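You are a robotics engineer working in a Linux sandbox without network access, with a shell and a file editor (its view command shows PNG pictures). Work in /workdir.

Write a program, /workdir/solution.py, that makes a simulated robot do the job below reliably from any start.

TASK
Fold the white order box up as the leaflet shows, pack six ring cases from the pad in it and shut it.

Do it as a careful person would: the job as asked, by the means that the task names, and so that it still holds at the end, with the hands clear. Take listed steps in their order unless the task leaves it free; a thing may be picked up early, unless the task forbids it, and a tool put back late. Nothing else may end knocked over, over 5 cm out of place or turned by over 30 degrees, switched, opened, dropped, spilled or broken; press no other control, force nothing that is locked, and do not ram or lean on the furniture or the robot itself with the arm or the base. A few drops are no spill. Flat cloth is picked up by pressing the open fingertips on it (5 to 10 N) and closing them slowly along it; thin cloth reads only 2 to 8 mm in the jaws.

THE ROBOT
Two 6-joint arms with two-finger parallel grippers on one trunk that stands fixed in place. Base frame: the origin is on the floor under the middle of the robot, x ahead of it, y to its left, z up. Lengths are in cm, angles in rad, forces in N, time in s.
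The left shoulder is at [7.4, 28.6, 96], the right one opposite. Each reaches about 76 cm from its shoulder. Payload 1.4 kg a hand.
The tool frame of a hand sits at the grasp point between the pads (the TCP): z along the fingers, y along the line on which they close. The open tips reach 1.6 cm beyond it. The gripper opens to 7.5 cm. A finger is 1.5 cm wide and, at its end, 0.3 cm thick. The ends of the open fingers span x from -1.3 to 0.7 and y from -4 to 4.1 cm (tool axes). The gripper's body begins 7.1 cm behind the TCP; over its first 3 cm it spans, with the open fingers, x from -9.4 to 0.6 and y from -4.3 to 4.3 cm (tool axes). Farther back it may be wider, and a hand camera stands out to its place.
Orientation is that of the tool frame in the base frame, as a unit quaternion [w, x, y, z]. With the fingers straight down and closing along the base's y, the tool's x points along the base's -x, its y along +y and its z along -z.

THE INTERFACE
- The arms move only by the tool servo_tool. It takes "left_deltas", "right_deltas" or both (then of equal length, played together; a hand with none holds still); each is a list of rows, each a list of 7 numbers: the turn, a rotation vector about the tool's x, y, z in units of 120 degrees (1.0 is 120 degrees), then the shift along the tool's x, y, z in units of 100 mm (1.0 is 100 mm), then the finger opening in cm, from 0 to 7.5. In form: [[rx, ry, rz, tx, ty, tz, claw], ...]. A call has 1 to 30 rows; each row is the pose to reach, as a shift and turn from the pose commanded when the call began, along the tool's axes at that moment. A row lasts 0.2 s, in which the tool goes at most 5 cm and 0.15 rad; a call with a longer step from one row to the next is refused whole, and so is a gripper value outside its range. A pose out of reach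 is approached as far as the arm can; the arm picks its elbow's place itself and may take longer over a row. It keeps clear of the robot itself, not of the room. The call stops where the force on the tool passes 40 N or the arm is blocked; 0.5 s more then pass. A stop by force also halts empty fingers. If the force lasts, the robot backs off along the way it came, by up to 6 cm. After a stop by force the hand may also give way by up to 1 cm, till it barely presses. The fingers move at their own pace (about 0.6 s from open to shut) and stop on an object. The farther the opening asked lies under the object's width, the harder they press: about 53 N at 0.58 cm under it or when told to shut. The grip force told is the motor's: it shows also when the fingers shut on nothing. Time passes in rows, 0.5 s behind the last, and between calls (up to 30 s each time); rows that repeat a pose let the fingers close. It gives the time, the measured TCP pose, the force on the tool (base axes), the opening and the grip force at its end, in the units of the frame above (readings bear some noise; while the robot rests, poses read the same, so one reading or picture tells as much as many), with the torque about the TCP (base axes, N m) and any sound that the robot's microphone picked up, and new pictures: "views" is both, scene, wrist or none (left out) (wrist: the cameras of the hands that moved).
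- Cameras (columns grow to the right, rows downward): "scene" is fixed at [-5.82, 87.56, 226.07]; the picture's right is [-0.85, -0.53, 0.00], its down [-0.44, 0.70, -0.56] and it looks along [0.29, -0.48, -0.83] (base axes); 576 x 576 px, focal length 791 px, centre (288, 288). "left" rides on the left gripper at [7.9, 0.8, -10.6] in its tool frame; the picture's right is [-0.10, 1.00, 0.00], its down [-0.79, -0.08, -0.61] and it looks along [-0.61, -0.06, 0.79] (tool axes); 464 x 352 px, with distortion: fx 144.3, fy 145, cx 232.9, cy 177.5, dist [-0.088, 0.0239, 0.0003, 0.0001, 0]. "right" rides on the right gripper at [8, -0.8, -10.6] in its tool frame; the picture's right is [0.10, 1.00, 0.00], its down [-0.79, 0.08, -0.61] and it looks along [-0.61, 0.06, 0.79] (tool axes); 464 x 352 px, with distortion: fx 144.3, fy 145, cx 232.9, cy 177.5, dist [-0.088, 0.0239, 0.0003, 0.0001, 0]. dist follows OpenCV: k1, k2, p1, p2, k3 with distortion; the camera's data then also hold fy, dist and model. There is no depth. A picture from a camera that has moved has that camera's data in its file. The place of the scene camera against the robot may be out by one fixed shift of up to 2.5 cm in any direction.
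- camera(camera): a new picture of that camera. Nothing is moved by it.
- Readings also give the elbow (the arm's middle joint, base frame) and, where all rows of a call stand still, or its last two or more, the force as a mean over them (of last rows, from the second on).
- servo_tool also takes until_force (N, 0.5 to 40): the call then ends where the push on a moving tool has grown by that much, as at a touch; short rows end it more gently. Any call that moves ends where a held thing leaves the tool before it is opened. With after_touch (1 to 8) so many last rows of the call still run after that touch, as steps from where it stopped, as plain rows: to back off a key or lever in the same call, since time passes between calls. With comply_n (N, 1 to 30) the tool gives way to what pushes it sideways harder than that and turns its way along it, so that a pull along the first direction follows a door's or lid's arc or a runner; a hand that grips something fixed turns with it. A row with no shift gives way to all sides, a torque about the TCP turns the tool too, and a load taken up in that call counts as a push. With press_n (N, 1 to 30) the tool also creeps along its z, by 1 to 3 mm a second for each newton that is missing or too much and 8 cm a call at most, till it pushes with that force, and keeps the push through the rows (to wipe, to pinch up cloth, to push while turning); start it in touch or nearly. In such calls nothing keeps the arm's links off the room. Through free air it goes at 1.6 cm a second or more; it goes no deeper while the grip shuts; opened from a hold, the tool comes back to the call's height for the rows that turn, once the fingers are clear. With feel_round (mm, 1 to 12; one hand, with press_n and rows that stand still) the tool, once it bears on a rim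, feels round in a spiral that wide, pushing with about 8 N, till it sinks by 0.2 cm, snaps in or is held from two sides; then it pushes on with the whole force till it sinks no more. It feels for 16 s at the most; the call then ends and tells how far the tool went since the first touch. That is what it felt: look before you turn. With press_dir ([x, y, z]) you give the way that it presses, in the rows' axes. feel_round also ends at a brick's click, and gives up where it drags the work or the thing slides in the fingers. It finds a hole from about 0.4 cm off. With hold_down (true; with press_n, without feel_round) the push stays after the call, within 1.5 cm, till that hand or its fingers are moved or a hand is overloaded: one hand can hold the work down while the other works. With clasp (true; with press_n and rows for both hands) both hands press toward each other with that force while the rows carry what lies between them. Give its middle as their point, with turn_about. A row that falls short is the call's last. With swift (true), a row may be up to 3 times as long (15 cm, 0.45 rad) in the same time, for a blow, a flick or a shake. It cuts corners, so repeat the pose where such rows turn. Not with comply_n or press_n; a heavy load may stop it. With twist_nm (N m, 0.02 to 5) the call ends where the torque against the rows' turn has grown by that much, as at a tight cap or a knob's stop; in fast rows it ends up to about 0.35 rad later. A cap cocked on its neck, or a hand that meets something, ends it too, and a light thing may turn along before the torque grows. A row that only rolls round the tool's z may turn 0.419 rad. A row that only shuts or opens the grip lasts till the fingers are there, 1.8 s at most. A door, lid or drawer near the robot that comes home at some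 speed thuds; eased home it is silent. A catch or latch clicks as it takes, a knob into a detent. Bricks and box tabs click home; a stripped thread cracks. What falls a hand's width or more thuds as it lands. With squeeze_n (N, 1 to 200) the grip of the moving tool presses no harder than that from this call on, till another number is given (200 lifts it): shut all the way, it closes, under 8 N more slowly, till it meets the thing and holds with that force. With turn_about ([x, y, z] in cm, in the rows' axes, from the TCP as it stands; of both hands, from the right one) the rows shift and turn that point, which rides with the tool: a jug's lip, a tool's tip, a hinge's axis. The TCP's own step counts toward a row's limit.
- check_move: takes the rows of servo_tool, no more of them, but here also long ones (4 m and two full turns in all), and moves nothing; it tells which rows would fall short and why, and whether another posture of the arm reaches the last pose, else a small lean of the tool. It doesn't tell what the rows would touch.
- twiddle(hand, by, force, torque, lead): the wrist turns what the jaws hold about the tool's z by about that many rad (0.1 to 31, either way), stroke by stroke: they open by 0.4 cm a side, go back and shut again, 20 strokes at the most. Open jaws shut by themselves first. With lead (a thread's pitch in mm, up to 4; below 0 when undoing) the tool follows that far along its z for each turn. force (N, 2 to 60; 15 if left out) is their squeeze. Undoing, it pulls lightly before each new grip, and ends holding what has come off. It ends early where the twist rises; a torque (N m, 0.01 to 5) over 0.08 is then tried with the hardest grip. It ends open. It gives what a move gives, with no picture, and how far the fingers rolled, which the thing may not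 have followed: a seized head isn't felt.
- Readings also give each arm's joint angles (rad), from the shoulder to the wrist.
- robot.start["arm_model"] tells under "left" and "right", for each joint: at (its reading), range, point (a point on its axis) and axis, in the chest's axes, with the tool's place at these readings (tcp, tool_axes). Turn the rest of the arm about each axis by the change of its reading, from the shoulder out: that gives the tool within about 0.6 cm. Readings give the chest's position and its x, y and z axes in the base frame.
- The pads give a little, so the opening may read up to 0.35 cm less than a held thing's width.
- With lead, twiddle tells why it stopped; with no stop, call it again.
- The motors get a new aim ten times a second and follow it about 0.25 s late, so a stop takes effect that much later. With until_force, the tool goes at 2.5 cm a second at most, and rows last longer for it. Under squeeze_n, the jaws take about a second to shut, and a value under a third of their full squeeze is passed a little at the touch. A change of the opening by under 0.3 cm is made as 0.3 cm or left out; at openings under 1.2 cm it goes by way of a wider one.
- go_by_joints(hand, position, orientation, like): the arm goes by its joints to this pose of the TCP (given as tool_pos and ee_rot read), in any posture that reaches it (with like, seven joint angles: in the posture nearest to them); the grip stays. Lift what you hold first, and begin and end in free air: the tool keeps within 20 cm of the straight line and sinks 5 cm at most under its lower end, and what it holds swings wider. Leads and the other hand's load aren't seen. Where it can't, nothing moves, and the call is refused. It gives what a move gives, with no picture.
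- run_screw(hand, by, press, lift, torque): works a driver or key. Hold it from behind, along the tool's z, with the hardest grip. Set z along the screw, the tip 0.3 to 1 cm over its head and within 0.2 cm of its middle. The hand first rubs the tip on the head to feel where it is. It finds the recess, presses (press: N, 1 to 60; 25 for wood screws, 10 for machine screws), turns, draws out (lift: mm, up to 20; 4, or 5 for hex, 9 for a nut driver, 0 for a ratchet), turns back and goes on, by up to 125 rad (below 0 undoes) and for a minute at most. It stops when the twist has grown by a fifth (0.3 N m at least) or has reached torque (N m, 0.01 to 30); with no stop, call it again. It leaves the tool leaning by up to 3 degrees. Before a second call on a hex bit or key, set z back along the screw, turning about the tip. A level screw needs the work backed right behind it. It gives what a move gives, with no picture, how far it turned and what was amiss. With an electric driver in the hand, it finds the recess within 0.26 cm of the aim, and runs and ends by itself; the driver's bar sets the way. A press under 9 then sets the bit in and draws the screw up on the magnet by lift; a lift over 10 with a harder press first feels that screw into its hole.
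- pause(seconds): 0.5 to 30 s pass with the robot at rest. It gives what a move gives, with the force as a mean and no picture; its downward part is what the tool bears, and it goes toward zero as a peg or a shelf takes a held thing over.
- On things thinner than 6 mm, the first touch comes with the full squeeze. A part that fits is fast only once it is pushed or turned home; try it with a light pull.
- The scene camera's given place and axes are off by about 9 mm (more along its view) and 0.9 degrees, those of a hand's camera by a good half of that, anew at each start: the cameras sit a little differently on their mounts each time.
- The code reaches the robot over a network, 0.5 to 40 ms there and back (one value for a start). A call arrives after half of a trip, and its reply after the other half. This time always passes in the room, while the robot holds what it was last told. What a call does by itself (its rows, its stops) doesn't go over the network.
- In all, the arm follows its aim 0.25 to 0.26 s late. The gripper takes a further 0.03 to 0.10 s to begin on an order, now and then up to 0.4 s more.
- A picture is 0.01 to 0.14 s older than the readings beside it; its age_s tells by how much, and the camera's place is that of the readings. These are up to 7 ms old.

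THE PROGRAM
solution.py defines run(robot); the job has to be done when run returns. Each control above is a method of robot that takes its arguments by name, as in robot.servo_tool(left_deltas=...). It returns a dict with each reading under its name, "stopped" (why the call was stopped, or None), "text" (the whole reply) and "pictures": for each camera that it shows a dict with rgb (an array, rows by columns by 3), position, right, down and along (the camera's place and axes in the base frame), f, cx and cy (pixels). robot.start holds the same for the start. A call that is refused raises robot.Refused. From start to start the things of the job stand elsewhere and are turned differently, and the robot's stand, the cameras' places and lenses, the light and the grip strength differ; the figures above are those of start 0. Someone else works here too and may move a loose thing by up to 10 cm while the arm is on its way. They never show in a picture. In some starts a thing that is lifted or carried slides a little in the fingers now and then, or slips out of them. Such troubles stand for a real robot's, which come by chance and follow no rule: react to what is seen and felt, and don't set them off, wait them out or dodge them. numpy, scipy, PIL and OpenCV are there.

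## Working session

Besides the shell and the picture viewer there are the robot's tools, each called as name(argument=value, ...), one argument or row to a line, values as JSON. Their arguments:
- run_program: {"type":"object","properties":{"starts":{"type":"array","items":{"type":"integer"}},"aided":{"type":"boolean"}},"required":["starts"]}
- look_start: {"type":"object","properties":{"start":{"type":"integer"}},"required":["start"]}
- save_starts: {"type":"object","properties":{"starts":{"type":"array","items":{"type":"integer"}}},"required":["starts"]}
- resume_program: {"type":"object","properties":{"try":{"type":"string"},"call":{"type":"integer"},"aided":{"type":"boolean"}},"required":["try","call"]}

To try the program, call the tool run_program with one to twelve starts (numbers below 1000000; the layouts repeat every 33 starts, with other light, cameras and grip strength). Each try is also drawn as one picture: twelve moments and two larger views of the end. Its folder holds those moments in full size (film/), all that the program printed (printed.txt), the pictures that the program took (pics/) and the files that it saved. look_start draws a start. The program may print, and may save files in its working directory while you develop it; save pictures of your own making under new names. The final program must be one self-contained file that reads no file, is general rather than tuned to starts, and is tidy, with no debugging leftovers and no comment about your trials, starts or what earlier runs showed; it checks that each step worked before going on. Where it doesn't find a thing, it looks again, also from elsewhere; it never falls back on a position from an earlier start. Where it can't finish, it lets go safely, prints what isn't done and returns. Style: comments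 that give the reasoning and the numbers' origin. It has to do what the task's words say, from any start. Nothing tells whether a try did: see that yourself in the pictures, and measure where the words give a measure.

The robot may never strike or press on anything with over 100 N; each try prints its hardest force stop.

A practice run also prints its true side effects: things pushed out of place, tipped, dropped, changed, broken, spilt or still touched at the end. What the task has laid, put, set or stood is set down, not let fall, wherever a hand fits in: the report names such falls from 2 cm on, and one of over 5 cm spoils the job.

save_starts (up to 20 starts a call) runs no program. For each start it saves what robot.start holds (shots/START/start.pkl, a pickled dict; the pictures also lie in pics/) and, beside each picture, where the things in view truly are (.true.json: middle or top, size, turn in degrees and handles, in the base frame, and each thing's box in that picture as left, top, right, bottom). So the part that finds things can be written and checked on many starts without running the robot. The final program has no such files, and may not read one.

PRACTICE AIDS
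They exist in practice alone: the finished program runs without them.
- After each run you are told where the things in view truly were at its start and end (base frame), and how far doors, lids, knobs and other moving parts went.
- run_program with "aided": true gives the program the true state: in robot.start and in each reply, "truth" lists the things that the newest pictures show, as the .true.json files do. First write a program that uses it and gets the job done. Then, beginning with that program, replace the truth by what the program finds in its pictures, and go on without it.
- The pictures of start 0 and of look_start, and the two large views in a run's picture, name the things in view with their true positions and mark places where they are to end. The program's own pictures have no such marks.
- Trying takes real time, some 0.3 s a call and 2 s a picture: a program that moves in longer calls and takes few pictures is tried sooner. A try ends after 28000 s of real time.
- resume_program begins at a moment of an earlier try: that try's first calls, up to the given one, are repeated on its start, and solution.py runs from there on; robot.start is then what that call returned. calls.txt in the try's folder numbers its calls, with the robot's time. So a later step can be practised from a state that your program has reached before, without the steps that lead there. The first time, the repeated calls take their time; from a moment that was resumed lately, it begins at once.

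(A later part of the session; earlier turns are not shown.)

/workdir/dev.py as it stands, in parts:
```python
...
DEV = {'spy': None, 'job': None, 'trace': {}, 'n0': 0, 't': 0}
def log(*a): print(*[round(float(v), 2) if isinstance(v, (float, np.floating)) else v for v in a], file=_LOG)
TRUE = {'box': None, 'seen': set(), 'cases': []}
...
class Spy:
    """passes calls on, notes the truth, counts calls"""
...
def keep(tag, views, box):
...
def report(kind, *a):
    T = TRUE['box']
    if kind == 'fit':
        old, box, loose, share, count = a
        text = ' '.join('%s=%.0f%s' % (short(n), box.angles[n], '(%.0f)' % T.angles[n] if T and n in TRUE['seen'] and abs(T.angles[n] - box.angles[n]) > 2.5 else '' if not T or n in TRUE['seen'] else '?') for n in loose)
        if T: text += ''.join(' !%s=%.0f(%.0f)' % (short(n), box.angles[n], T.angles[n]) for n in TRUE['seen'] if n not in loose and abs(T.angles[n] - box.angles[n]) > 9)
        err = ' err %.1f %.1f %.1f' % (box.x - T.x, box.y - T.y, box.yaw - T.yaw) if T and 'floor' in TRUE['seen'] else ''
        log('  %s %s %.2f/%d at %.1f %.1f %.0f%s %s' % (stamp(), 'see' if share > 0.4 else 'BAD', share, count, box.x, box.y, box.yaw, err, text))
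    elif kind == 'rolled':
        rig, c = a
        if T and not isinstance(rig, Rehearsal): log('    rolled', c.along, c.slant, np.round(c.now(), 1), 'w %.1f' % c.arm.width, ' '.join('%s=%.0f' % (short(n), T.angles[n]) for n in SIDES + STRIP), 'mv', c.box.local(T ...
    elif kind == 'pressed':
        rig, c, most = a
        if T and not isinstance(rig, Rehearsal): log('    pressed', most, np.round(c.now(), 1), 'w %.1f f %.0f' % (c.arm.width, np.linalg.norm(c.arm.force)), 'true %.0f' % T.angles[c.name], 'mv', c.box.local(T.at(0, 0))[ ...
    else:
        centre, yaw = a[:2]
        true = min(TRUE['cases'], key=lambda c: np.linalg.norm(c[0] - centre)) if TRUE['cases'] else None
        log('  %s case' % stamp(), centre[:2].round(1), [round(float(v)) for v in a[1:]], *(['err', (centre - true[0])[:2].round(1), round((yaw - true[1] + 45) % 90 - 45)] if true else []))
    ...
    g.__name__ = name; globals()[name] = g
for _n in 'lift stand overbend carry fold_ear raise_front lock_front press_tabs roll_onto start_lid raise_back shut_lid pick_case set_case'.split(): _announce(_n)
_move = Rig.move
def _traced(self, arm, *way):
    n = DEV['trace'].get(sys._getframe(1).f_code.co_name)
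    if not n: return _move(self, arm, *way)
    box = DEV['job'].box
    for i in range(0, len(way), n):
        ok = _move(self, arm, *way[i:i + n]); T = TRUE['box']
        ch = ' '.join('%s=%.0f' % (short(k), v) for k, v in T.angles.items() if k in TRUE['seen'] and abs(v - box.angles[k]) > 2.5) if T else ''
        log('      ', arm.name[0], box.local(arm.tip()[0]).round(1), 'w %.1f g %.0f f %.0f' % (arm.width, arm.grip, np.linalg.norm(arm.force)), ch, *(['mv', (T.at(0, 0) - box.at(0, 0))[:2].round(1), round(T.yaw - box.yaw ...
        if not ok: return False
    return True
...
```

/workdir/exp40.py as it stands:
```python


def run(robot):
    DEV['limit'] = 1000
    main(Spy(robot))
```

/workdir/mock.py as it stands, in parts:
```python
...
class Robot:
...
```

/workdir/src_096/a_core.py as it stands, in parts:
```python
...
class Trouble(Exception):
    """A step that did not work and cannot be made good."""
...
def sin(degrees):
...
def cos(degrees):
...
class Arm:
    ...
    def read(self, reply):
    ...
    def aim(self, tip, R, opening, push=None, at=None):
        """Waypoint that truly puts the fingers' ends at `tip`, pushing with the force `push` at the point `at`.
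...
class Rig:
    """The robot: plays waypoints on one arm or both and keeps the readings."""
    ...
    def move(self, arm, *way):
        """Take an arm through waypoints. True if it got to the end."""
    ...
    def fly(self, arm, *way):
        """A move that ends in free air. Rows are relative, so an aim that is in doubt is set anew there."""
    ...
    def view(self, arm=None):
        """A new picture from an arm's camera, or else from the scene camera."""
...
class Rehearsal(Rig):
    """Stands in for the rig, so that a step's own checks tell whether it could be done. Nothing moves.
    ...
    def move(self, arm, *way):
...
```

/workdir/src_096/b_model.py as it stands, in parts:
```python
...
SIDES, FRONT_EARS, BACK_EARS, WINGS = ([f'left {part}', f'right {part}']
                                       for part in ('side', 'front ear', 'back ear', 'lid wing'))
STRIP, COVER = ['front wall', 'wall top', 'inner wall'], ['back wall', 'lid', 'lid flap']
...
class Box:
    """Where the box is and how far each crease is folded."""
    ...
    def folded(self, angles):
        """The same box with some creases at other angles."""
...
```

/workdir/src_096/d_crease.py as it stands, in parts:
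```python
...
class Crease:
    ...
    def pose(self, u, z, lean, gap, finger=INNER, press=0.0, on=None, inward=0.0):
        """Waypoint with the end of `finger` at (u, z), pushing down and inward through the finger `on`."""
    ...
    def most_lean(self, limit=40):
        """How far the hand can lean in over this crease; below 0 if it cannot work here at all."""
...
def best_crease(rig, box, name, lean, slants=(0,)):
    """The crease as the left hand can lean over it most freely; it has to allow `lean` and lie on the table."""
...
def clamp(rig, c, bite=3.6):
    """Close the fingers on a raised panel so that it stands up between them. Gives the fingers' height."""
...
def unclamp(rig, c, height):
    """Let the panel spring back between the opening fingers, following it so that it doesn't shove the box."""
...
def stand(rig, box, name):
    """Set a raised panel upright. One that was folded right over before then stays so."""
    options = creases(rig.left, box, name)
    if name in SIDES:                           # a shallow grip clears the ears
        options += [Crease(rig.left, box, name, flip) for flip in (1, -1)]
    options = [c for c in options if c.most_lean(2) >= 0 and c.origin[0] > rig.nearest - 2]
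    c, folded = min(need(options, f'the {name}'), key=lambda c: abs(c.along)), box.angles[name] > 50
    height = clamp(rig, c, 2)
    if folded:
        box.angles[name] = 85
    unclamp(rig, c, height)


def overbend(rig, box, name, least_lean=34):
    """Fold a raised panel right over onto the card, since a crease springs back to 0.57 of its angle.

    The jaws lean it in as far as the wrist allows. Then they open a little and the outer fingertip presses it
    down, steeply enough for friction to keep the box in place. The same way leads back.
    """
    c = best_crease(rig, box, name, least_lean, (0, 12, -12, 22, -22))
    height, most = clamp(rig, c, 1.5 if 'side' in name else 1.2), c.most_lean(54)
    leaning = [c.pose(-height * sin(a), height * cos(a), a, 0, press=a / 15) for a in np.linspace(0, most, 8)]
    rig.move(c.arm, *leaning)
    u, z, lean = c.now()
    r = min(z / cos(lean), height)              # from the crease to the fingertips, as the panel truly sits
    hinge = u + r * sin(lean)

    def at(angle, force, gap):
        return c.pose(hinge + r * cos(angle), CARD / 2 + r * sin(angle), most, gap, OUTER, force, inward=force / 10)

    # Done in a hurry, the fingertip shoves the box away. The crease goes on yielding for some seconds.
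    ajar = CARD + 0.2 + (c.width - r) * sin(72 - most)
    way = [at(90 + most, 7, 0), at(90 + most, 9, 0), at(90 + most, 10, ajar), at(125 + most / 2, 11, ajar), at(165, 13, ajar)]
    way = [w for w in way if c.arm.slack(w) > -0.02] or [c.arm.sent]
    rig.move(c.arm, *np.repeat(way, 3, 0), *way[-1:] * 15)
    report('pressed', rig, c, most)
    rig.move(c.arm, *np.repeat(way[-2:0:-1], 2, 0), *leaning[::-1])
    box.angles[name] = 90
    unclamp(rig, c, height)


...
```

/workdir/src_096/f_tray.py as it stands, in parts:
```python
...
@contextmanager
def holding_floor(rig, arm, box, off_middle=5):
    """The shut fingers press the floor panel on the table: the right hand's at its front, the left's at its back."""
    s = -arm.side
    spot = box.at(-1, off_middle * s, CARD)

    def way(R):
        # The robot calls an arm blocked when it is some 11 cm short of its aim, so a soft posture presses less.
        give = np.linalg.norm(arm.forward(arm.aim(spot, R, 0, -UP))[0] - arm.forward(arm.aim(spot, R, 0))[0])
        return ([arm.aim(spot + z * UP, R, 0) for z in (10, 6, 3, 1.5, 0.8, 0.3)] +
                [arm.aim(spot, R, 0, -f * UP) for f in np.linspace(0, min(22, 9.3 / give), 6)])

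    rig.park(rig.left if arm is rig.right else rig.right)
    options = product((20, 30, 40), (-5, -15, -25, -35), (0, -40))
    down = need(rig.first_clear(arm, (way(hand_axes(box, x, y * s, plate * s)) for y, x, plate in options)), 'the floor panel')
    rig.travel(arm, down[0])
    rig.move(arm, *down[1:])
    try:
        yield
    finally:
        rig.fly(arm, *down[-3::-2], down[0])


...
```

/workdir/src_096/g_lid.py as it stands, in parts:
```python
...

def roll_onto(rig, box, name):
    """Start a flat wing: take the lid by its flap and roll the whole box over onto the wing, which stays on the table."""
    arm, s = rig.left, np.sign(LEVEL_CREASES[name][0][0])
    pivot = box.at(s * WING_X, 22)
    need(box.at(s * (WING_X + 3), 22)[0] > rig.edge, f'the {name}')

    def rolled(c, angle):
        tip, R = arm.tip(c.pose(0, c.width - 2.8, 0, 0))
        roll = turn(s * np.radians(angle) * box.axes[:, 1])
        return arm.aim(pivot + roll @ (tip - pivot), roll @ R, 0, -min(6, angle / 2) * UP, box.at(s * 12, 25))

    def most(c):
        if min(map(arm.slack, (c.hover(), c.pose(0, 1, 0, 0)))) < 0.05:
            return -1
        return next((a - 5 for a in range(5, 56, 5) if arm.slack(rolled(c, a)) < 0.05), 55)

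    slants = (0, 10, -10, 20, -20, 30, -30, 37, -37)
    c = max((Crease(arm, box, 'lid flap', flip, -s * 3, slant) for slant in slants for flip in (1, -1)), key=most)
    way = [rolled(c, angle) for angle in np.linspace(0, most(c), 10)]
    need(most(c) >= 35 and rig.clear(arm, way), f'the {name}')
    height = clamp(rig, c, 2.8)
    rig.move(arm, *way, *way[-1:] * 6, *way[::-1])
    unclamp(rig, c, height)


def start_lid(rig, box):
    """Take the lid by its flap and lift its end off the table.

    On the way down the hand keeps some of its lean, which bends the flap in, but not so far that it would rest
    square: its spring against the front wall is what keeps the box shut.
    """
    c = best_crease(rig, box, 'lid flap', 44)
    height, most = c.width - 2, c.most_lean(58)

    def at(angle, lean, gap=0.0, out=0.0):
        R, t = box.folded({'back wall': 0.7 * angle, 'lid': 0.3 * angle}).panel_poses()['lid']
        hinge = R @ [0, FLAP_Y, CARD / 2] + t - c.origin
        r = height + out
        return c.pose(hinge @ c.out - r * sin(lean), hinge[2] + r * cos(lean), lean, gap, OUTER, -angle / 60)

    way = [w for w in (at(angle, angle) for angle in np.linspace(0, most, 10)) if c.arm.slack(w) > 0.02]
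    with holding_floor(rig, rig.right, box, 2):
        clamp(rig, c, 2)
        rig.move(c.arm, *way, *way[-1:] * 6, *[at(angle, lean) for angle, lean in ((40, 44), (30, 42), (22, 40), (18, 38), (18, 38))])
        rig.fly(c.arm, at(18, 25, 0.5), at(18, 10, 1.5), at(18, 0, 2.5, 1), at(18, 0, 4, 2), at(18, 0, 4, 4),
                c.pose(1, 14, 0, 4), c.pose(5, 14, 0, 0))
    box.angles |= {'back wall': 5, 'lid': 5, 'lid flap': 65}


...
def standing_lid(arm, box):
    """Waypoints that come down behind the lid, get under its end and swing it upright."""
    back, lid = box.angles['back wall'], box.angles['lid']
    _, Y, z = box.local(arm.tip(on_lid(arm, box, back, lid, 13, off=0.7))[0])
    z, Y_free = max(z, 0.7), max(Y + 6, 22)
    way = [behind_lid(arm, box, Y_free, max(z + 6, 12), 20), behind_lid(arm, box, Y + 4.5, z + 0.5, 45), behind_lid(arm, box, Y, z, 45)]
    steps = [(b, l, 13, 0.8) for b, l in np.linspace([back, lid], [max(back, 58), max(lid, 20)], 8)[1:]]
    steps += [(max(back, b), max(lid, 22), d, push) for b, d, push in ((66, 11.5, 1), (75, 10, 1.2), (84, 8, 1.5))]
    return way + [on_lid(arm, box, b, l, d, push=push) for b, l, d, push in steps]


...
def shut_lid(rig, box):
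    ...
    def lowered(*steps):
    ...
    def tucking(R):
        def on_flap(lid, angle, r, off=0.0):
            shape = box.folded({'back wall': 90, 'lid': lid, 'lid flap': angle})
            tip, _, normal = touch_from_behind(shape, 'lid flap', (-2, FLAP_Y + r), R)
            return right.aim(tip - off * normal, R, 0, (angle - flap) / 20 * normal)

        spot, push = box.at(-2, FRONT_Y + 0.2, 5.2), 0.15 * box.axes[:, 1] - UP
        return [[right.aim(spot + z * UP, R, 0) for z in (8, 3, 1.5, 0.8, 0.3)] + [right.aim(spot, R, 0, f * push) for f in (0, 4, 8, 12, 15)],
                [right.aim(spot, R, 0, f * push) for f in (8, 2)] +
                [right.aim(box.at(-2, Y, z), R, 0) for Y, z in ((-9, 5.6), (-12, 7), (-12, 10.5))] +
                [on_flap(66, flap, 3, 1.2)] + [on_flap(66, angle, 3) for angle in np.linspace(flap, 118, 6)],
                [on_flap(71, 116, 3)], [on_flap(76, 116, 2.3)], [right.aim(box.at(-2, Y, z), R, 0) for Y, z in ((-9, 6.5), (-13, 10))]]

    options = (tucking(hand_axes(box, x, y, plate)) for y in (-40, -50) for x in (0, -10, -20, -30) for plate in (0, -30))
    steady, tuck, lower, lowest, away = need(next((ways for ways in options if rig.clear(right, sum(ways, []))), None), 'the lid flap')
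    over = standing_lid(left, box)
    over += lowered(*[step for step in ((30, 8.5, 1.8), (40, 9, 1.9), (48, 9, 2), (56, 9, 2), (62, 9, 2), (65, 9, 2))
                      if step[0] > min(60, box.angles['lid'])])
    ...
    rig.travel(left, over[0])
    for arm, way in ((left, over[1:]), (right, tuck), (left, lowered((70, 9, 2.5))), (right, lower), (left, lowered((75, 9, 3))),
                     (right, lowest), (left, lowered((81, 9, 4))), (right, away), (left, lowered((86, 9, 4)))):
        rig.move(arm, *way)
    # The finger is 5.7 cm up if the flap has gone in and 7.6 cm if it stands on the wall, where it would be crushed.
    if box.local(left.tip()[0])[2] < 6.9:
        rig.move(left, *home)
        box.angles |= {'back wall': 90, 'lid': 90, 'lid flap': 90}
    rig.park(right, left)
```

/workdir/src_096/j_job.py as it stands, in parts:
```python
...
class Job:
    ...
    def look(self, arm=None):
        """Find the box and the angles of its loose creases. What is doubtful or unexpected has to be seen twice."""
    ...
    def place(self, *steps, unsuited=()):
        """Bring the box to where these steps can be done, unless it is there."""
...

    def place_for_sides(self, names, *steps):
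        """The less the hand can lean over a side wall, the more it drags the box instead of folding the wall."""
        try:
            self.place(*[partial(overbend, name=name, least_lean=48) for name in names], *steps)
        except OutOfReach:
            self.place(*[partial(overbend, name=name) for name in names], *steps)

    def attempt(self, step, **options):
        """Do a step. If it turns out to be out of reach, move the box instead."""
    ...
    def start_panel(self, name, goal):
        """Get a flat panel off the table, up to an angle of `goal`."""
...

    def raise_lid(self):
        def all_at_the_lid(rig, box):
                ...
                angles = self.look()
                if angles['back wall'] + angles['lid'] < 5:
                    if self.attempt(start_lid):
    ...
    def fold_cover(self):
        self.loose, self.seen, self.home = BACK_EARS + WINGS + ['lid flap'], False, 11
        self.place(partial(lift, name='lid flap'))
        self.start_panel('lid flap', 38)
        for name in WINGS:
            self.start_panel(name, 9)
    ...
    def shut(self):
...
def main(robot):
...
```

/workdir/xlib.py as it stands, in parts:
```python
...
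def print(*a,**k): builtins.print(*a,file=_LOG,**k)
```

```bash
cd /workdir && cat src/c_xsurvey.py mock2.py | cut -c1-200
```

```text
# -------------------------------------------------------------------------------------------- survey

CAMERA, CAMERA_AXIS = np.array([7.9, 0, -10.6]), np.array([-0.61, 0, 0.79])       # in tool axes


def overview(rig, arm, point, pitch=0):
    """A view from over a point, or from as near to it as the arm gets. The camera sees what is under the fingers."""
    back = unit((arm.tip(arm.PARK)[0] - point) * [1, 1, 0])
    options = sorted(product(range(0, 30, 3), range(0, 50, 8)), key=lambda option: 3 * option[0] + option[1])
    ways = ([arm.aim(point + pull * back, arm.facing(point + pull * back, pitch + more), OPEN)] for pull, more in options)
    rig.travel(arm, *need(rig.first_clear(arm, ways), 'a place to look from'))
    return rig.view(arm)


def in_sight(arm, waypoint, points):
    """Which points the hand's camera would have in its picture, above the fingers or beside them."""
    tip, R = arm.tip(waypoint)
    local = (points - tip) @ R + TIP - CAMERA
    right, down = np.array([local[:, 1], local @ np.cross(CAMERA_AXIS, [0, 1, 0])]) / np.maximum(local @ CAMERA_AXIS, 1e-3)
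    return (abs(right) < 1.45) & (down > -1.2) & (down < np.clip(0.9 * abs(right) - 0.45, -0.17, 0.4))


def outlooks(rig, arm, box, names):
    """Pairs of waypoints that show these panels, raised or flat, and the floor. The best pair comes first.

    From one place two angles of a crease can look the same, so the two lie apart, most of all across the box.
    """
    points = np.concatenate([shape.rim([*names, 'floor']) for shape in (box, box.folded(dict.fromkeys(names, 0)))])
    middle = np.r_[(points.min(0) + points.max(0))[:2] / 2, TABLE]
    tips, rim = [middle + shift for shift in product(range(-12, 13, 4), range(-21, 8, 7), (13, 15.5, 18))], box.rim()
    tips = [tip for tip in tips if tip[0] > rig.nearest and (np.linalg.norm((rim - tip)[rim[:, 2] > tip[2] - 2.5, :2], axis=1) > 12).all()]
    options = [(tip, arm.aim(tip, arm.facing(tip, pitch) @ yawed(roll), OPEN)) for tip in tips
               for pitch in (-15, 0, 15, 30) for roll in (-30, 0, 30)]
    tips, poses = map(np.array, zip(*need([(tip, w) for tip, w in options if arm.slack(w) > 0.1], 'a place to look from')))
    seen = np.array([in_sight(arm, w, points) for w in poses], np.float32)
    alone = seen.mean(1) - 0.004 * np.linalg.norm(tips - middle, axis=1) - 0.05 * abs(poses[:, 5])
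    baseline = np.minimum(abs((tips[:, None] - tips) @ box.axes) / 8, 1) @ [0.6, 0.3, 0]
    merit = alone[:, None] + alone + seen @ seen.T / len(points) * (baseline - 0.75)
    while merit.max() > 0:
        pair = list(np.unravel_index(merit.argmax(), merit.shape))
        blocked = [i for i in pair if not rig.clear(arm, [poses[i]])]
        for i in blocked or pair:
            used = np.linalg.norm(tips - tips[i], axis=1) < (1 if blocked else 4.5)
            merit[used] = merit[:, used] = 0
        if not blocked:
            yield sorted(poses[pair], key=lambda w: abs(w - arm.sent).sum())


def locate_blank(rig):
    """The blank's rough place: from the scene camera, or else from a hand's camera at several places."""
    def views():
        yield rig.view()
        for arm in rig.arms:
            yield from (overview(rig, arm, np.array([40, y * arm.side, TABLE + 19])) for y in (-35, -15, 5))
            rig.park(arm)

    for view in views():
        box, share = find_blank(view)
        if share > (0.7 if view.arm else 0.6):
            return box
    raise Trouble('the flat box is not to be seen')


def survey_poses(arm, box, count):
    """Waypoints that show the blank from as different wrist postures as the arm allows."""
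    options, middle = [], box.at(0, 3)
    middle += [max(0, 41 - middle[0]), min(0, arm.root[1] + 45 - middle[1]), 0]      # toward where the arm is free
    for y, distance, heading, pitch, slant in product((-13, -3, 7), (26, 31, 36), (-80, -40, 0, 40, 80),
                                                      (-15, 0, 20), (-20, 0, 20)):
        target = middle + [-3, y, 0]
        R = arm.facing(target, pitch) @ turn(np.radians([slant, 0, 0])) @ yawed(heading)
        tip = target - R @ (distance * CAMERA_AXIS + CAMERA - TIP)
        x, y, z = tip - middle                  # low over the blank, or on the robot's side of it
        if 8 < z < 20 and tip[0] > 29 and x < 8 and y < 17 and arm.slack(arm.aim(tip, R, OPEN)) > 0.1:
            options.append(arm.aim(tip, R, OPEN))
    options = np.array(need(options, 'the flat box'))
    chosen = [np.argmin(abs(options[:, 4:6] - [np.pi / 2, 0]).sum(1))]
    while len(chosen) < count:
        apart = np.linalg.norm((options[:, None, :6] - options[chosen, :6]) * [1, 1, 1, 1.5, 1.5, 0.6], axis=2)
        chosen.append(np.argmax(apart.min(1)))
    return sorted(options[chosen], key=lambda w: w[5])


def touch_blank(rig, arm, box):
    """Press the shut fingers on the blank, which shows their true height. Gives the joint angles there."""
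    def way(spot, pitch):
        R = arm.facing(spot, pitch)
        return ([arm.aim(spot + z * UP, R, 0) for z in (8, 3, 1.5, 0.8, 0.3)] +
                [arm.aim(spot, R, 0, -f * UP) for f in (0, 4, 8, 10, 10)])

    spots = [box.at(X, Y, CARD) for X, Y in product((-7, 0, 7), (-16.5, -11, -4, 4, 17, 25))]
    spots = sorted((p for p in spots if p[0] > rig.edge + 4), key=lambda p: abs(np.linalg.norm(p - arm.root) - 42))
    down = rig.first_clear(arm, (way(spot, pitch) for pitch in (0, 15, 30) for spot in spots[:4]))
    if not down:
        return []
    rig.travel(arm, down[0])
    touches = [(arm, arm.q)] if rig.move(arm, *down[1:]) else []
    rig.fly(arm, *down[3::-1])
    return touches


def survey(rig):
    """Find the flat blank and the table's edge, and calibrate both arms on the blank, whose shape is known.

    The hands stand some degrees off their readings, and the card is to be pinched to a millimetre.
    """
    for _ in range(3):
        rig.park(*rig.arms)
        box, sightings, touches, views = locate_blank(rig), [], [], []
        for arm in rig.arms:
            rig.park(*rig.arms)
            views += [rig.view(arm)]
            for w in survey_poses(arm, box, 8):
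                if rig.clear(arm, [w]):
                    rig.travel(arm, w)
                    views += [rig.view(arm)]
            for _ in range(2):                  # pictures that show little of the blank fit once the arm is known
                for view in views:
                    if view not in dict(sightings):
                        found = fit_flat(view, find_blank(view, box)[0]) or fit_flat(view, box)
                        sightings += [(view, found)] if found else []
                misfits, _ = calibrate(rig, box, sightings, touches)
                sightings = [sighting for sighting, misfit in zip(sightings, misfits) if misfit < 8]
                for view in views:
                    view.settle()
            rig.edge = table_edge(views)
            touches += touch_blank(rig, arm, box)
        misfits, strain = calibrate(rig, box, sightings, touches)
        counts = [sum(view.arm is arm for view, _ in sightings) for arm in rig.arms]
        log('survey', counts, len(touches), misfits.round(), strain, 'edge', rig.edge)
        keep('survey', views, box)
        # Pictures that don't agree, or errors larger than arms have, mean that the blank was moved in between.
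        if min(counts) >= 5 and strain < 4.5:
            return box
    raise Trouble('the arms could not be calibrated on the flat box')
"""logic test: python3 mock2.py STARTS ; ideal mechanics, no vision"""
import sys, time, numpy as np
from mock import S, Robot, tools
from t53 import EDGE
import io
def patch(i,R):
    T=tools.truth(i); b=next(t for t in T if t['name']=='white order box')
    cases=[(np.array(t['centre']),t['yaw']) for t in T if t['name']=='ring case']; inside=[]
    (cx,cy),(w,h),a=S.cv2.minAreaRect(np.array([c[0][:2] for c in cases],np.float32))
    pad=S.cv2.boxPoints(((cx,cy),(25,15.6) if w>h else (15.6,25),a))
    def survey(rig): rig.edge=EDGE[i]-1.5; return S.Box(*b['centre'][:2],(b['yaw']+90)%360-90)
    S.TRUE['box']=S.Box(0,0,0); S.survey=survey; S.find_pad=lambda *a: pad; S.keep=lambda *a: None; S.report=lambda *a: None; S.save_state=lambda: None
    S.Job.fit=lambda self,*a: (self.box,0.6); S.Rig.view=lambda *a: None
    S.Job.cases_in=lambda self,view: (inside,list(cases))
    S.holds_case=lambda arm: True
    def after(name,f):
        orig=ORIG.setdefault(name,getattr(S,name))
        def g(rig,*a,**k):
            r=orig(rig,*a,**k)
            if not isinstance(rig,S.Rehearsal): f(rig,*a,**k)
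            return r
        g.__name__=name; setattr(S,name,g)
    after('lift',lambda rig,box,name: box.angles.update({name:max(box.angles[name],0.6*(S.best_crease(rig,box,name,22).most_lean(50)-10))}))
    after('roll_onto',lambda rig,box,name: box.angles.update({name:22}))
    after('fold_ear',lambda rig,box,name: box.angles.update({S.PANELS[name][0]:62} if box.angles['front wall']<75 else {}))
    def lock(rig,box): box.angles.update(S.LOCKED)
    after('lock_front',lock)
    after('pick_case',lambda rig,c,*a: cases.remove(next(k for k in cases if k[0] is c)) if False else cases.pop([k[0] is c for k in cases].index(True)))
    after('set_case',lambda rig,c,*a: inside.append((c,0)))
    def shut(rig,box): box.angles.update({'back wall':90,'lid':90})
    after('shut_lid',shut)
ORIG={}
for i in map(int,sys.argv[1:]):
    R=Robot(i); patch(i,R); S._LOG=io.StringIO(); t=time.time(); S.run(R)
    text=S._LOG.getvalue(); open('/workdir/tmp/mock/%d.txt'%i,'w').write(text)
    places=[l.split('->')[1].strip() for l in text.split('\n') if l.startswith('place')]
    print(i,'e',EDGE[i],'cpu %.0f t %.0f checks %d'%(time.time()-t,R.r['t'],R.checks),'cannot',text.count('cannot'),'|'.join(' '.join('%.0f'%float(v) for v in p.split()) for p in places),flush=True)
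```

```bash
cd /workdir && python3 - <<'EOF'
import re
def sub(path, a, b, n=1):
    s=open(path).read(); assert s.count(a)>=1, (path,a); open(path,'w').write(s.replace(a,b) if n==0 else s.replace(a,b,n))
# crease: lean_over + bend_flap
sub('src/d_crease.py','''def overbend(rig, box, name, least_lean=34):''','''def lean_over(rig, c, bite, lean):
    """Clamp a raised panel and lean it in. Gives the fingers' height and the way that they took."""
    height = clamp(rig, c, bite)
    way = [c.pose(-height * sin(a), height * cos(a), a, 0, press=a / 15) for a in np.linspace(0, lean, 8)]
    rig.move(c.arm, *way)
    return height, way


def overbend(rig, box, name, least_lean=34):''')
sub('src/d_crease.py','''    height, most = clamp(rig, c, 1.5 if 'side' in name else 1.2), c.most_lean(54)
    leaning = [c.pose(-height * sin(a), height * cos(a), a, 0, press=a / 15) for a in np.linspace(0, most, 8)]
    rig.move(c.arm, *leaning)
''','''    most = c.most_lean(54)
    height, leaning = lean_over(rig, c, 1.5 if 'side' in name else 1.2, most)
''')
sub('src/g_lid.py','''def roll_onto(rig, box, name):''','''def bend_flap(rig, box, lean):
    """Lean the lid's flap in, past upright."""
    c = best_crease(rig, box, 'lid flap', 44)
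    height, leaning = lean_over(rig, c, 2, min(lean, c.most_lean(56)))
    rig.move(c.arm, *leaning[-1:] * 10)
    report('pressed', rig, c, lean)
    rig.move(c.arm, *leaning[::-1])
    box.angles['lid flap'] = 68
    unclamp(rig, c, height)


def roll_onto(rig, box, name):''')
sub('src/g_lid.py','''    """Take the lid by its flap and lift its end off the table.

    On the way down the hand keeps some of its lean, which bends the flap in, but not so far that it would rest
    square: its spring against the front wall is what keeps the box shut.
    """
''','''    """Take the lid by its flap and lift its end off the table."""
''')
sub('src/g_lid.py','''((40, 44), (30, 42), (22, 40), (18, 38), (18, 38))])
        rig.fly(c.arm, at(18, 25, 0.5), at(18, 10, 1.5),''','''((40, 40), (30, 32), (22, 26), (18, 22), (18, 22))])
        rig.fly(c.arm, at(18, 10, 1.5),''')
sub('src/g_lid.py',"{'back wall': 5, 'lid': 5, 'lid flap': 65}","{'back wall': 6, 'lid': 0}")
sub('src/g_lid.py',"with holding_floor(rig, rig.right, box, 2):","with holding_floor(rig, rig.right, box, 2, 15):",0)
sub('src/f_tray.py',"def holding_floor(rig, arm, box, off_middle=5):","def holding_floor(rig, arm, box, off_middle=5, press=22):")
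sub('src/f_tray.py',"min(22, 9.3 / give)","min(press, 9.3 / give)")
sub('src/f_tray.py',"""    rig.move(arm, *down[1:])
    try:
        yield""","""    rig.move(arm, *down[1:]) or rig.move(arm, *down[5:-2])       # the joints' friction may trip the force stop
    try:
        yield""")
# shut
sub('src/g_lid.py',"""[on_flap(66, flap, 3, 1.2)] + [on_flap(66, angle, 3) for angle in np.linspace(flap, 118, 6)],
                [on_flap(71, 116, 3)], [on_flap(76, 116, 2.3)], [right.aim(box.at(-2, Y, z), R, 0) for Y, z in ((-9, 6.5), (-13, 10))]]""",
"""[on_flap(66, flap, 3.7, 1.5)],
                [on_flap(66, angle, r) for angle, r in np.linspace([flap, 3.7], [118, 3.2], 6)],
                [on_flap(71, 116, 3)], [on_flap(76, 116, 2.3)], [right.aim(box.at(-2, Y, z), R, 0) for Y, z in ((-9, 6.5), (-13, 10))]]""")
sub('src/g_lid.py',"((-9, 5.6), (-12, 7), (-12, 10.5))]","((-9, 5.6), (-12, 7), (-12, 9))]")
sub('src/g_lid.py',"steady, tuck, lower, lowest, away = need","steady, aside, tuck, lower, lowest, away = need")
sub('src/g_lid.py',"""    for arm, way in ((left, over[1:]), (right, tuck), (left, lowered((70, 9, 2.5))), (right, lower), (left, lowered((75, 9, 3))),
                     (right, lowest), (left, lowered((81, 9, 4))), (right, away), (left, lowered((86, 9, 4)))):
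        rig.move(arm, *way)
""","""    for arm, way in ((left, over[1:]), (right, aside), (right, tuck), (left, lowered((70, 9, 2.5))), (right, lower),
                     (left, lowered((75, 9, 3))), (right, lowest), (left, lowered((81, 9, 4))), (right, away), (left, lowered((86, 9, 4)))):
        rig.move(arm, *np.repeat(way, 3, 0))
        report('tuck', rig, box, way is aside or way is tuck or way is lowest or way is away)
""")
sub('src/g_lid.py',"        rig.move(left, *home)\n","        rig.move(left, *np.repeat(home, 3, 0))\n")
# job
sub('src/j_job.py','''    def place_for_sides(self, names, *steps):
        """The less the hand can lean over a side wall, the more it drags the box instead of folding the wall."""
        try:
            self.place(*[partial(overbend, name=name, least_lean=48) for name in names], *steps)
        except OutOfReach:
            self.place(*[partial(overbend, name=name) for name in names], *steps)
''','''    def place_for_folding(self, names, *steps):
        """The less the hand can lean over a panel, the more it drags the box instead of folding the panel."""
        try:
            self.place(*[partial(overbend, name=name, least_lean=48) for name in names], *steps)
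        except OutOfReach:
            self.place(*[partial(overbend, name=name) for name in names], *steps)
''')
sub('src/j_job.py',"place_for_sides","place_for_folding",0)
sub('src/j_job.py',"""            if name in SIDES:
                self.place_for_folding([name])
""","""            self.place_for_folding([name])
""")
sub('src/j_job.py',"angles['back wall'] + angles['lid'] < 5:","angles['back wall'] + angles['lid'] < 2.5:")
sub('src/j_job.py','''        self.place(partial(lift, name='lid flap'))
        self.start_panel('lid flap', 38)
''','''        at_the_flap = partial(lift, name='lid flap'), partial(bend_flap, lean=44)
        try:
            self.place_for_folding(WINGS, *at_the_flap, *[partial(roll_onto, name=name) for name in WINGS])
        except OutOfReach:
            self.place(*at_the_flap)
        self.fold_flap()
''')
sub('src/j_job.py','''    def raise_lid(self):''','''    def fold_flap(self):
        """The flap has to rest near 70 degrees. Flatter, it cannot be tucked in. Squarer, it does not keep the lid shut."""
        self.start_panel('lid flap', 30)
        lean = 40
        for goal in (64, 64, 62, 60, 55):
            if self.attempt(bend_flap, lean=lean):
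                if self.look()['lid flap'] > goal:
                    return
                lean += min(12, 1.5 * (69 - self.box.angles['lid flap']))
        raise Trouble('the lid flap does not stay up')

    def raise_lid(self):''')
# dev
sub('dev.py',"log('    pressed', most,","log('    pressed', most, (c.along, c.slant, c.flip),")
sub('dev.py',"""    elif kind == 'pressed':""","""    elif kind == 'tuck':
        rig, box, picture = a
        if not isinstance(rig, Rehearsal) and picture: keep('tuck', [rig.view(rig.right)], box)
    elif kind == 'pressed':""")
sub('dev.py',"'lift stand overbend carry","'lift stand overbend bend_flap carry")
sub('dev.py',"for k, v in T.angles.items() if k in TRUE['seen'] and abs(v - box.angles[k]) > 2.5)","for k, v in T.angles.items() if k in TRUE['seen'] and (k in COVER or k in WINGS and abs(v - 90) > 5))")
sub('dev.py',"    if not n: return _move","    if not n or isinstance(self, Rehearsal): return _move")
open('exp40.py','w').write('''

def run(robot):
    DEV['limit'] = 1500; DEV['trace'] = {'shut_lid': 9}
    main(Spy(robot))
''')
EOF
export OMP_NUM_THREADS=1 OPENBLAS_NUM_THREADS=1; ./mk.sh exp40.py && (python3 mock2.py 0 6 8 10 13 14 15 > tmp/m1.txt 2>&1 & python3 mock2.py 11 17 19 23 27 29 32 > tmp/m2.txt 2>&1; wait; cat tmp/m1.txt tmp/m2.txt | cut -c1-170)
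```

```text
Not done: folding the lid, packing, shutting, because every place for the box is out of reach.
0 e 35 cpu 87 t 537 checks 595 cannot 2 43 14 32|43 14 32|43 14 0|42 11 -16|43 11 0
Not done: folding the lid, packing, shutting, because every place for the box is out of reach.
6 e 20 cpu 45 t 520 checks 486 cannot 1 41 26 0|41 26 0|42 27 8|40 13 -8
Not done: folding the lid, packing, shutting, because every place for the box is out of reach.
8 e 20 cpu 39 t 477 checks 527 cannot 0 41 14 0|41 14 0|40 11 -8
Not done: folding the lid, packing, shutting, because every place for the box is out of reach.
10 e 35 cpu 63 t 530 checks 380 cannot 1 43 24 -32|43 24 -32|43 23 8|42 11 -16|40 12 -16
Not done: folding the lid, packing, shutting, because every place for the box is out of reach.
13 e 30 cpu 47 t 473 checks 849 cannot 0 41 14 8|41 14 8|40 11 -8
Not done: folding the lid, packing, shutting, because every place for the box is out of reach.
14 e 30 cpu 39 t 550 checks 474 cannot 2 41 30 8|41 30 8|40 30 0|41 20 0|41 18 -8
Not done: folding the lid, packing, shutting, because every place for the box is out of reach.
15 e 30 cpu 41 t 515 checks 478 cannot 1 41 25 -8|41 25 -8|41 26 8|41 15 -8
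Not done: folding the lid, packing, shutting, because every place for the box is out of reach.
11 e 30 cpu 48 t 469 checks 801 cannot 0 41 14 8|41 14 8|40 11 -8
Not done: folding the lid, packing, shutting, because every place for the box is out of reach.
17 e 30 cpu 57 t 516 checks 871 cannot 0 41 14 8|41 14 8|41 14 8|41 14 8|40 11 -8
Not done: folding the lid, packing, shutting, because every place for the box is out of reach.
19 e 20 cpu 37 t 508 checks 382 cannot 1 41 21 0|41 21 0|44 21 0|40 11 -8
Not done: folding the lid, packing, shutting, because every place for the box is out of reach.
23 e 25 cpu 47 t 468 checks 713 cannot 0 41 14 0|41 14 0|40 11 -8
Not done: folding the lid, packing, shutting, because every place for the box is out of reach.
27 e 35 cpu 74 t 530 checks 377 cannot 2 43 21 -32|43 21 -32|43 20 8|42 11 -16|43 11 0
Not done: folding the lid, packing, shutting, because every place for the box is out of reach.
29 e 35 cpu 39 t 562 checks 358 cannot 2 44 28 16|44 28 16|43 27 0|43 17 0|44 15 -8|40 17 -16
Not done: folding the lid, packing, shutting, because every place for the box is out of reach.
32 e 25 cpu 33 t 507 checks 325 cannot 1 41 28 0|41 28 0|41 27 8|40 17 -8
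```

```bash
cd /workdir && tail -n 14 tmp/mock/8.txt | cut -c1-150; cat > t80.py <<'EOF'
import sys, numpy as np, io
from mock import S, Robot
R=Robot(8); S._LOG=io.StringIO(); S.report=lambda *a: None; S.save_state=lambda: None
rig=S.Rig(R); rig.edge=19
box=S.Box(41,4,0,dict(S.LOCKED,**{n:90 for n in S.WINGS+S.BACK_EARS},**{'lid flap':68}))
for step in (S.start_lid,S.raise_back,S.packing_plan,S.shut_lid):
    try: step(S.Rehearsal(rig,1),box.folded({})); print(step.__name__,'ok')
    except S.OutOfReach as e: print(step.__name__,e)
EOF
python3 t80.py
```

```text
#138/242s raise_front
#152/265s lock_front
#161/289s press_tabs
DONE folding the tray
place 41.0 14.0 0.0 -> 39.5 11 -8
#195/312s carry
#212/333s lift lid flap
#222/346s stand lid flap
#229/359s bend_flap
#240/378s roll_onto left lid wing
#249/397s roll_onto right lid wing
#261/419s overbend left lid wing
#275/448s overbend right lid wing
WINGS DONE
start_lid ok
raise_back the lid is out of reach
packing_plan ok
shut_lid the lid is out of reach
```

```bash
cd /workdir && python3 - <<'EOF'
s=open('src/g_lid.py').read()
a="    back, lid = box.angles['back wall'], box.angles['lid']\n"
assert a in s
s=s.replace(a,"    back, lid = max(box.angles['back wall'], 6), max(box.angles['lid'], 3)\n")
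open('src/g_lid.py','w').write(s)
EOF
export OMP_NUM_THREADS=1 OPENBLAS_NUM_THREADS=1; ./mk.sh exp40.py && python3 t80.py && (python3 mock2.py 0 6 8 14  > tmp/m1.txt 2>&1 & python3 mock2.py 10 19 29 32 > tmp/m2.txt 2>&1; wait; cat tmp/m1.txt tmp/m2.txt | cut -c1-170)
```

```text
start_lid ok
raise_back ok
packing_plan ok
shut_lid ok
0 e 35 cpu 68 t 750 checks 164 cannot 2 43 14 32|43 14 32|43 14 0|42 11 -16|43 11 0|43 4 0
6 e 20 cpu 32 t 725 checks 151 cannot 1 41 26 0|41 26 0|42 27 8|40 13 -8
8 e 20 cpu 24 t 695 checks 144 cannot 0 41 14 0|41 14 0|40 11 -8|41 4 0
14 e 30 cpu 30 t 770 checks 238 cannot 2 41 30 8|41 30 8|40 30 0|41 20 0|41 18 -8|36 17 0
10 e 35 cpu 57 t 758 checks 177 cannot 1 43 24 -32|43 24 -32|43 23 8|42 11 -16|40 12 -16|43 10 0
19 e 20 cpu 30 t 713 checks 152 cannot 1 41 21 0|41 21 0|44 21 0|40 11 -8
29 e 35 cpu 42 t 795 checks 358 cannot 2 44 28 16|44 28 16|43 27 0|43 17 0|44 15 -8|40 17 -16|40 15 -8
32 e 25 cpu 30 t 727 checks 184 cannot 1 41 28 0|41 28 0|41 27 8|40 17 -8|38 15 0
```

run_program(
  starts=[66,67,69,72,74,76,77,80,83,87,91,95],
  aided=true,
)

```text
start 66: the program ran to its end; ended at 1506 s after 1044 calls; force stops 6, the hardest at 40 N; side effects: none; picture: runs/096_start66/film.png
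truly, at the start (base frame, cm): white order box middle [51.7, 14.9, 75.1], turned 22.0 degrees; ring case middle [52.5, -34.9, 76.9], turned 126.0 degrees; white order box inside top [51.6, 15.0, 75.3], turned 22.0 degrees; ring case middle [59.0, -29.5, 76.9], turned 134.0 degrees; ring case middle [65.6, -24.1, 76.9], turned 132.0 degrees; ring case middle [60.5, -17.9, 76.9], turned 125.0 degrees; ring case middle [47.4, -28.7, 76.9], turned 133.0 degrees; ring case middle [54.0, -23.3, 76.9], turned 130.0 degrees; white order box left side middle [40.0, 10.2, 75.1], turned to 0.0 degrees (shut 90.0, open 0.0); white order box left front ear middle [44.0, 0.2, 75.1], turned to -0.0 degrees (shut 90.0, open 0.0); white order box left back ear middle [36.0, 20.0, 75.1], turned to 0.0 degrees (shut 90.0, open 0.0); pink mould half middle [47.5, -45.0, 75.8], turned -84.0 degrees; white order box front wall middle [55.6, 5.0, 75.1], turned to -0.0 degrees (shut 90.0, open 0.0); white order box left lid wing middle [33.1, 30.1, 75.1], turned to 0.0 degrees (shut 90.0, open 0.0); white order box wall top middle [56.7, 2.4, 75.1], turned to 0.0 degrees (shut 90.0, open 0.0); pad middle [56.5, -26.4, 75.3], turned 129.0 degrees
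truly, at the end (base frame, cm): white order box middle [40.8, 8.6, 75.1], turned 6.0 degrees; ring case middle [46.3, 12.1, 76.6], turned 98.0 degrees; white order box inside top [40.8, 8.8, 75.3], turned 6.0 degrees; ring case middle [40.7, 11.6, 76.6], turned 99.0 degrees; ring case middle [35.2, 11.0, 76.6], turned 97.0 degrees; ring case middle [46.8, 6.2, 76.6], turned 98.0 degrees; ring case middle [65.6, -24.1, 76.9], turned 132.0 degrees; ring case middle [60.5, -17.9, 76.9], turned 125.0 degrees; white order box lid flap middle [38.2, 32.0, 89.4], turned to 70.0 degrees (shut 90.0, open 0.0); white order box left lid wing middle [28.7, 24.6, 84.4], turned to 74.6 degrees (shut 90.0, open 0.0); white order box lid middle [38.8, 26.7, 82.8], turned to 2.5 degrees (shut 90.0, open 0.0); white order box right lid wing middle [48.5, 26.8, 84.4], turned to 92.1 degrees (shut 90.0, open 0.0); pink mould half middle [47.5, -45.0, 75.8], turned -84.0 degrees; white order box back wall middle [39.7, 18.7, 76.6], turned to 35.9 degrees (shut 90.0, open 0.0); white order box left back ear middle [32.6, 15.4, 77.6], turned to 94.3 degrees (shut 90.0, open 0.0); white order box right back ear middle [47.4, 17.0, 77.7], turned to 94.4 degrees (shut 90.0, open 0.0)
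truly, parts that move: white order box left side turns from 90 (shut) to 0 (open) degrees: 0 at the start, 0 to 137.2 on the way, 89.5 at the end; white order box left front ear turns from 90 (shut) to 0 (open) degrees: -0 at the start, -2.8 to 150.8 on the way, 89.6 at the end; white order box left back ear turns from 90 (shut) to 0 (open) degrees: 0 at the start, -4.1 to 172 on the way, 94.3 at the end; white order box front wall turns from 90 (shut) to 0 (open) degrees: -0 at the start, -0.9 to 90.5 on the way, 89.5 at the end; white order box left lid wing turns from 90 (shut) to 0 (open) degrees: 0 at the start, 0 to 130.4 on the way, 74.6 at the end; white order box wall top turns from 90 (shut) to 0 (open) degrees: 0 at the start, -0.4 to 81.4 on the way, 78.7 at the end; white order box lid flap turns from 90 (shut) to 0 (open) degrees: 0 at the start, 0 to 126.2 on the way, 70 at the end; white order box lid turns from 90 (shut) to 0 (open) degrees: -0 at the start, -1.8 to 14.8 on the way, 2.5 at the end
Not done: packing, shutting, because dev time limit.

start 67: the program ran to its end; ended at 1508 s after 1074 calls; force stops 2, the hardest at 40 N; side effects: none; picture: runs/096_start67/film.png
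truly, at the start (base frame, cm): white order box middle [43.7, 18.3, 75.1], turned -11.0 degrees; ring case middle [41.9, -8.9, 76.9], turned -24.0 degrees; white order box inside top [43.7, 18.5, 75.3], turned -11.0 degrees; ring case middle [30.9, -12.7, 76.9], turned -23.0 degrees; ring case middle [26.9, -20.2, 76.9], turned -25.0 degrees; ring case middle [34.0, -23.9, 76.9], turned -32.0 degrees; ring case middle [37.9, -16.4, 76.9], turned -27.0 degrees; ring case middle [34.8, -5.2, 76.9], turned -31.0 degrees; pad middle [34.4, -14.6, 75.3], turned -28.0 degrees; white order box left front ear middle [29.3, 10.2, 75.1], turned to -0.0 degrees (shut 90.0, open 0.0); white order box left side middle [31.3, 20.7, 75.1], turned to 0.0 degrees (shut 90.0, open 0.0); white order box front wall middle [41.7, 7.9, 75.1], turned to -0.0 degrees (shut 90.0, open 0.0); white order box wall top middle [41.2, 5.1, 75.1], turned to 0.0 degrees (shut 90.0, open 0.0); white order box inner wall middle [40.6, 2.5, 75.1], turned to 0.0 degrees (shut 90.0, open 0.0); pink mould half middle [32.5, -35.0, 75.8], turned -84.0 degrees; white order box left back ear middle [33.4, 31.1, 75.1], turned to 0.0 degrees (shut 90.0, open 0.0)
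truly, at the end (base frame, cm): white order box middle [41.0, 11.5, 75.1], turned -9.0 degrees; ring case middle [41.9, -8.9, 76.9], turned -24.0 degrees; white order box inside top [41.0, 11.7, 75.3], turned -9.0 degrees; ring case middle [30.9, -12.7, 76.9], turned -23.0 degrees; ring case middle [26.9, -20.2, 76.9], turned -25.0 degrees; ring case middle [34.0, -23.9, 76.9], turned -32.0 degrees; ring case middle [37.9, -16.4, 76.9], turned -27.0 degrees; ring case middle [34.8, -5.2, 76.9], turned -31.0 degrees; white order box lid flap middle [44.5, 34.7, 89.4], turned to 71.3 degrees (shut 90.0, open 0.0); white order box left lid wing middle [33.9, 30.0, 84.5], turned to 88.1 degrees (shut 90.0, open 0.0); white order box lid middle [43.7, 29.4, 82.8], turned to 0.1 degrees (shut 90.0, open 0.0); pink mould half middle [32.5, -35.0, 75.8], turned -84.0 degrees; mould clamp middle [40.5, -50.0, 78.8], turned -90.0 degrees; yellow mould half middle [45.5, -35.0, 75.8], turned -95.0 degrees; white order box left back ear middle [34.7, 20.1, 77.6], turned to 94.5 degrees (shut 90.0, open 0.0); white order box right lid wing middle [53.2, 27.1, 84.5], turned to 87.7 degrees (shut 90.0, open 0.0)
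truly, parts that move: white order box left front ear turns from 90 (shut) to 0 (open) degrees: -0 at the start, -21.9 to 166.1 on the way, 89.6 at the end; white order box left side turns from 90 (shut) to 0 (open) degrees: 0 at the start, 0 to 146.1 on the way, 89 at the end; white order box front wall turns from 90 (shut) to 0 (open) degrees: -0 at the start, -0.9 to 90.6 on the way, 89.5 at the end; white order box wall top turns from 90 (shut) to 0 (open) degrees: 0 at the start, -0.6 to 81.2 on the way, 79.9 at the end; white order box inner wall turns from 90 (shut) to 0 (open) degrees: 0 at the start, 0 to 126.5 on the way, 99.1 at the end; white order box left back ear turns from 90 (shut) to 0 (open) degrees: 0 at the start, -22.1 to 172 on the way, 94.5 at the end; white order box left lid wing turns from 90 (shut) to 0 (open) degrees: 0 at the start, 0 to 153.9 on the way, 88.1 at the end; white order box lid turns from 90 (shut) to 0 (open) degrees: -0 at the start, -1.7 to 13.1 on the way, 0.1 at the end
Not done: packing, shutting, because dev time limit.

start 69: the program ran to its end; ended at 1354 s after 908 calls; force stops 1, the hardest at 41 N; side effects: none; picture: runs/096_start69/film.png
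truly, at the start (base frame, cm): white order box middle [53.7, 19.2, 75.1], turned 19.0 degrees; ring case middle [55.8, -10.2, 76.9], turned 117.0 degrees; white order box inside top [53.7, 19.4, 75.3], turned 19.0 degrees; ring case middle [48.5, -14.6, 76.9], turned 122.0 degrees; ring case middle [45.4, -25.8, 76.9], turned 118.0 degrees; ring case middle [59.9, -17.0, 76.9], turned 124.0 degrees; ring case middle [41.2, -19.0, 76.9], turned 125.0 degrees; ring case middle [52.6, -21.4, 76.9], turned 126.0 degrees; pad middle [50.6, -18.0, 75.3], turned 121.0 degrees; pink mould half middle [42.5, -40.0, 75.8], turned -84.0 degrees; white order box left side middle [41.8, 15.1, 75.1], turned to 0.0 degrees (shut 90.0, open 0.0); white order box left front ear middle [45.3, 5.0, 75.1], turned to -0.0 degrees (shut 90.0, open 0.0); white order box left back ear middle [38.4, 25.1, 75.1], turned to 0.0 degrees (shut 90.0, open 0.0); yellow mould half middle [55.5, -40.0, 75.8], turned -95.0 degrees; white order box left lid wing middle [35.9, 35.4, 75.1], turned to 0.0 degrees (shut 90.0, open 0.0); white order box inner wall middle [58.9, 3.9, 75.1], turned to 0.0 degrees (shut 90.0, open 0.0)
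truly, at the end (base frame, cm): white order box middle [37.6, 3.9, 75.1], turned -2.0 degrees; ring case middle [43.4, 6.0, 76.6], turned 86.0 degrees; white order box inside top [37.6, 4.1, 75.3], turned -2.0 degrees; ring case middle [37.7, 7.3, 76.6], turned 88.0 degrees; ring case middle [32.0, 6.7, 76.6], turned 88.0 degrees; ring case middle [43.0, 1.3, 76.6], turned 88.0 degrees; ring case middle [37.4, 1.1, 76.6], turned 88.0 degrees; ring case middle [32.1, 1.4, 76.6], turned 87.0 degrees; pink mould half middle [42.5, -40.0, 75.8], turned -84.0 degrees; yellow mould half middle [55.5, -40.0, 75.8], turned -95.0 degrees; mould clamp middle [50.5, -55.0, 78.8], turned -90.0 degrees; white order box left back ear middle [30.5, 12.0, 77.6], turned to 89.5 degrees (shut 90.0, open 0.0); white order box back wall middle [37.8, 12.2, 77.6], turned to 85.8 degrees (shut 90.0, open 0.0); pad middle [51.6, -22.5, 75.3], turned 112.0 degrees; white order box right back ear middle [45.2, 11.5, 77.5], turned to 89.4 degrees (shut 90.0, open 0.0); locating pin middle [38.0, -68.5, 76.6], turned -90.0 degrees
truly, parts that move: white order box left side turns from 90 (shut) to 0 (open) degrees: 0 at the start, 0 to 143.5 on the way, 90.6 at the end; white order box left front ear turns from 90 (shut) to 0 (open) degrees: -0 at the start, -15.4 to 164.4 on the way, 89.6 at the end; white order box left back ear turns from 90 (shut) to 0 (open) degrees: 0 at the start, -15.8 to 172 on the way, 89.5 at the end; white order box left lid wing turns from 90 (shut) to 0 (open) degrees: 0 at the start, 0 to 146.8 on the way, 88.5 at the end; white order box inner wall turns from 90 (shut) to 0 (open) degrees: 0 at the start, 0 to 124.6 on the way, 100.9 at the end; white order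 box lid flap turns from 90 (shut) to 0 (open) degrees: 0 at the start, -50.7 to 132.6 on the way, -7.4 at the end; white order box lid turns from 90 (shut) to 0 (open) degrees: -0 at the start, -1.2 to 92.7 on the way, 78 at the end; white order box back wall turns from 90 (shut) to 0 (open) degrees: -0 at the start, -1.8 to 90.7 on the way, 85.8 at the end
Not done: shutting, because the lid does not stay shut.

start 72: the program ran to its end; ended at 1234 s after 834 calls; force stops 2, the hardest at 40 N; side effects: none; picture: runs/096_start72/film.png
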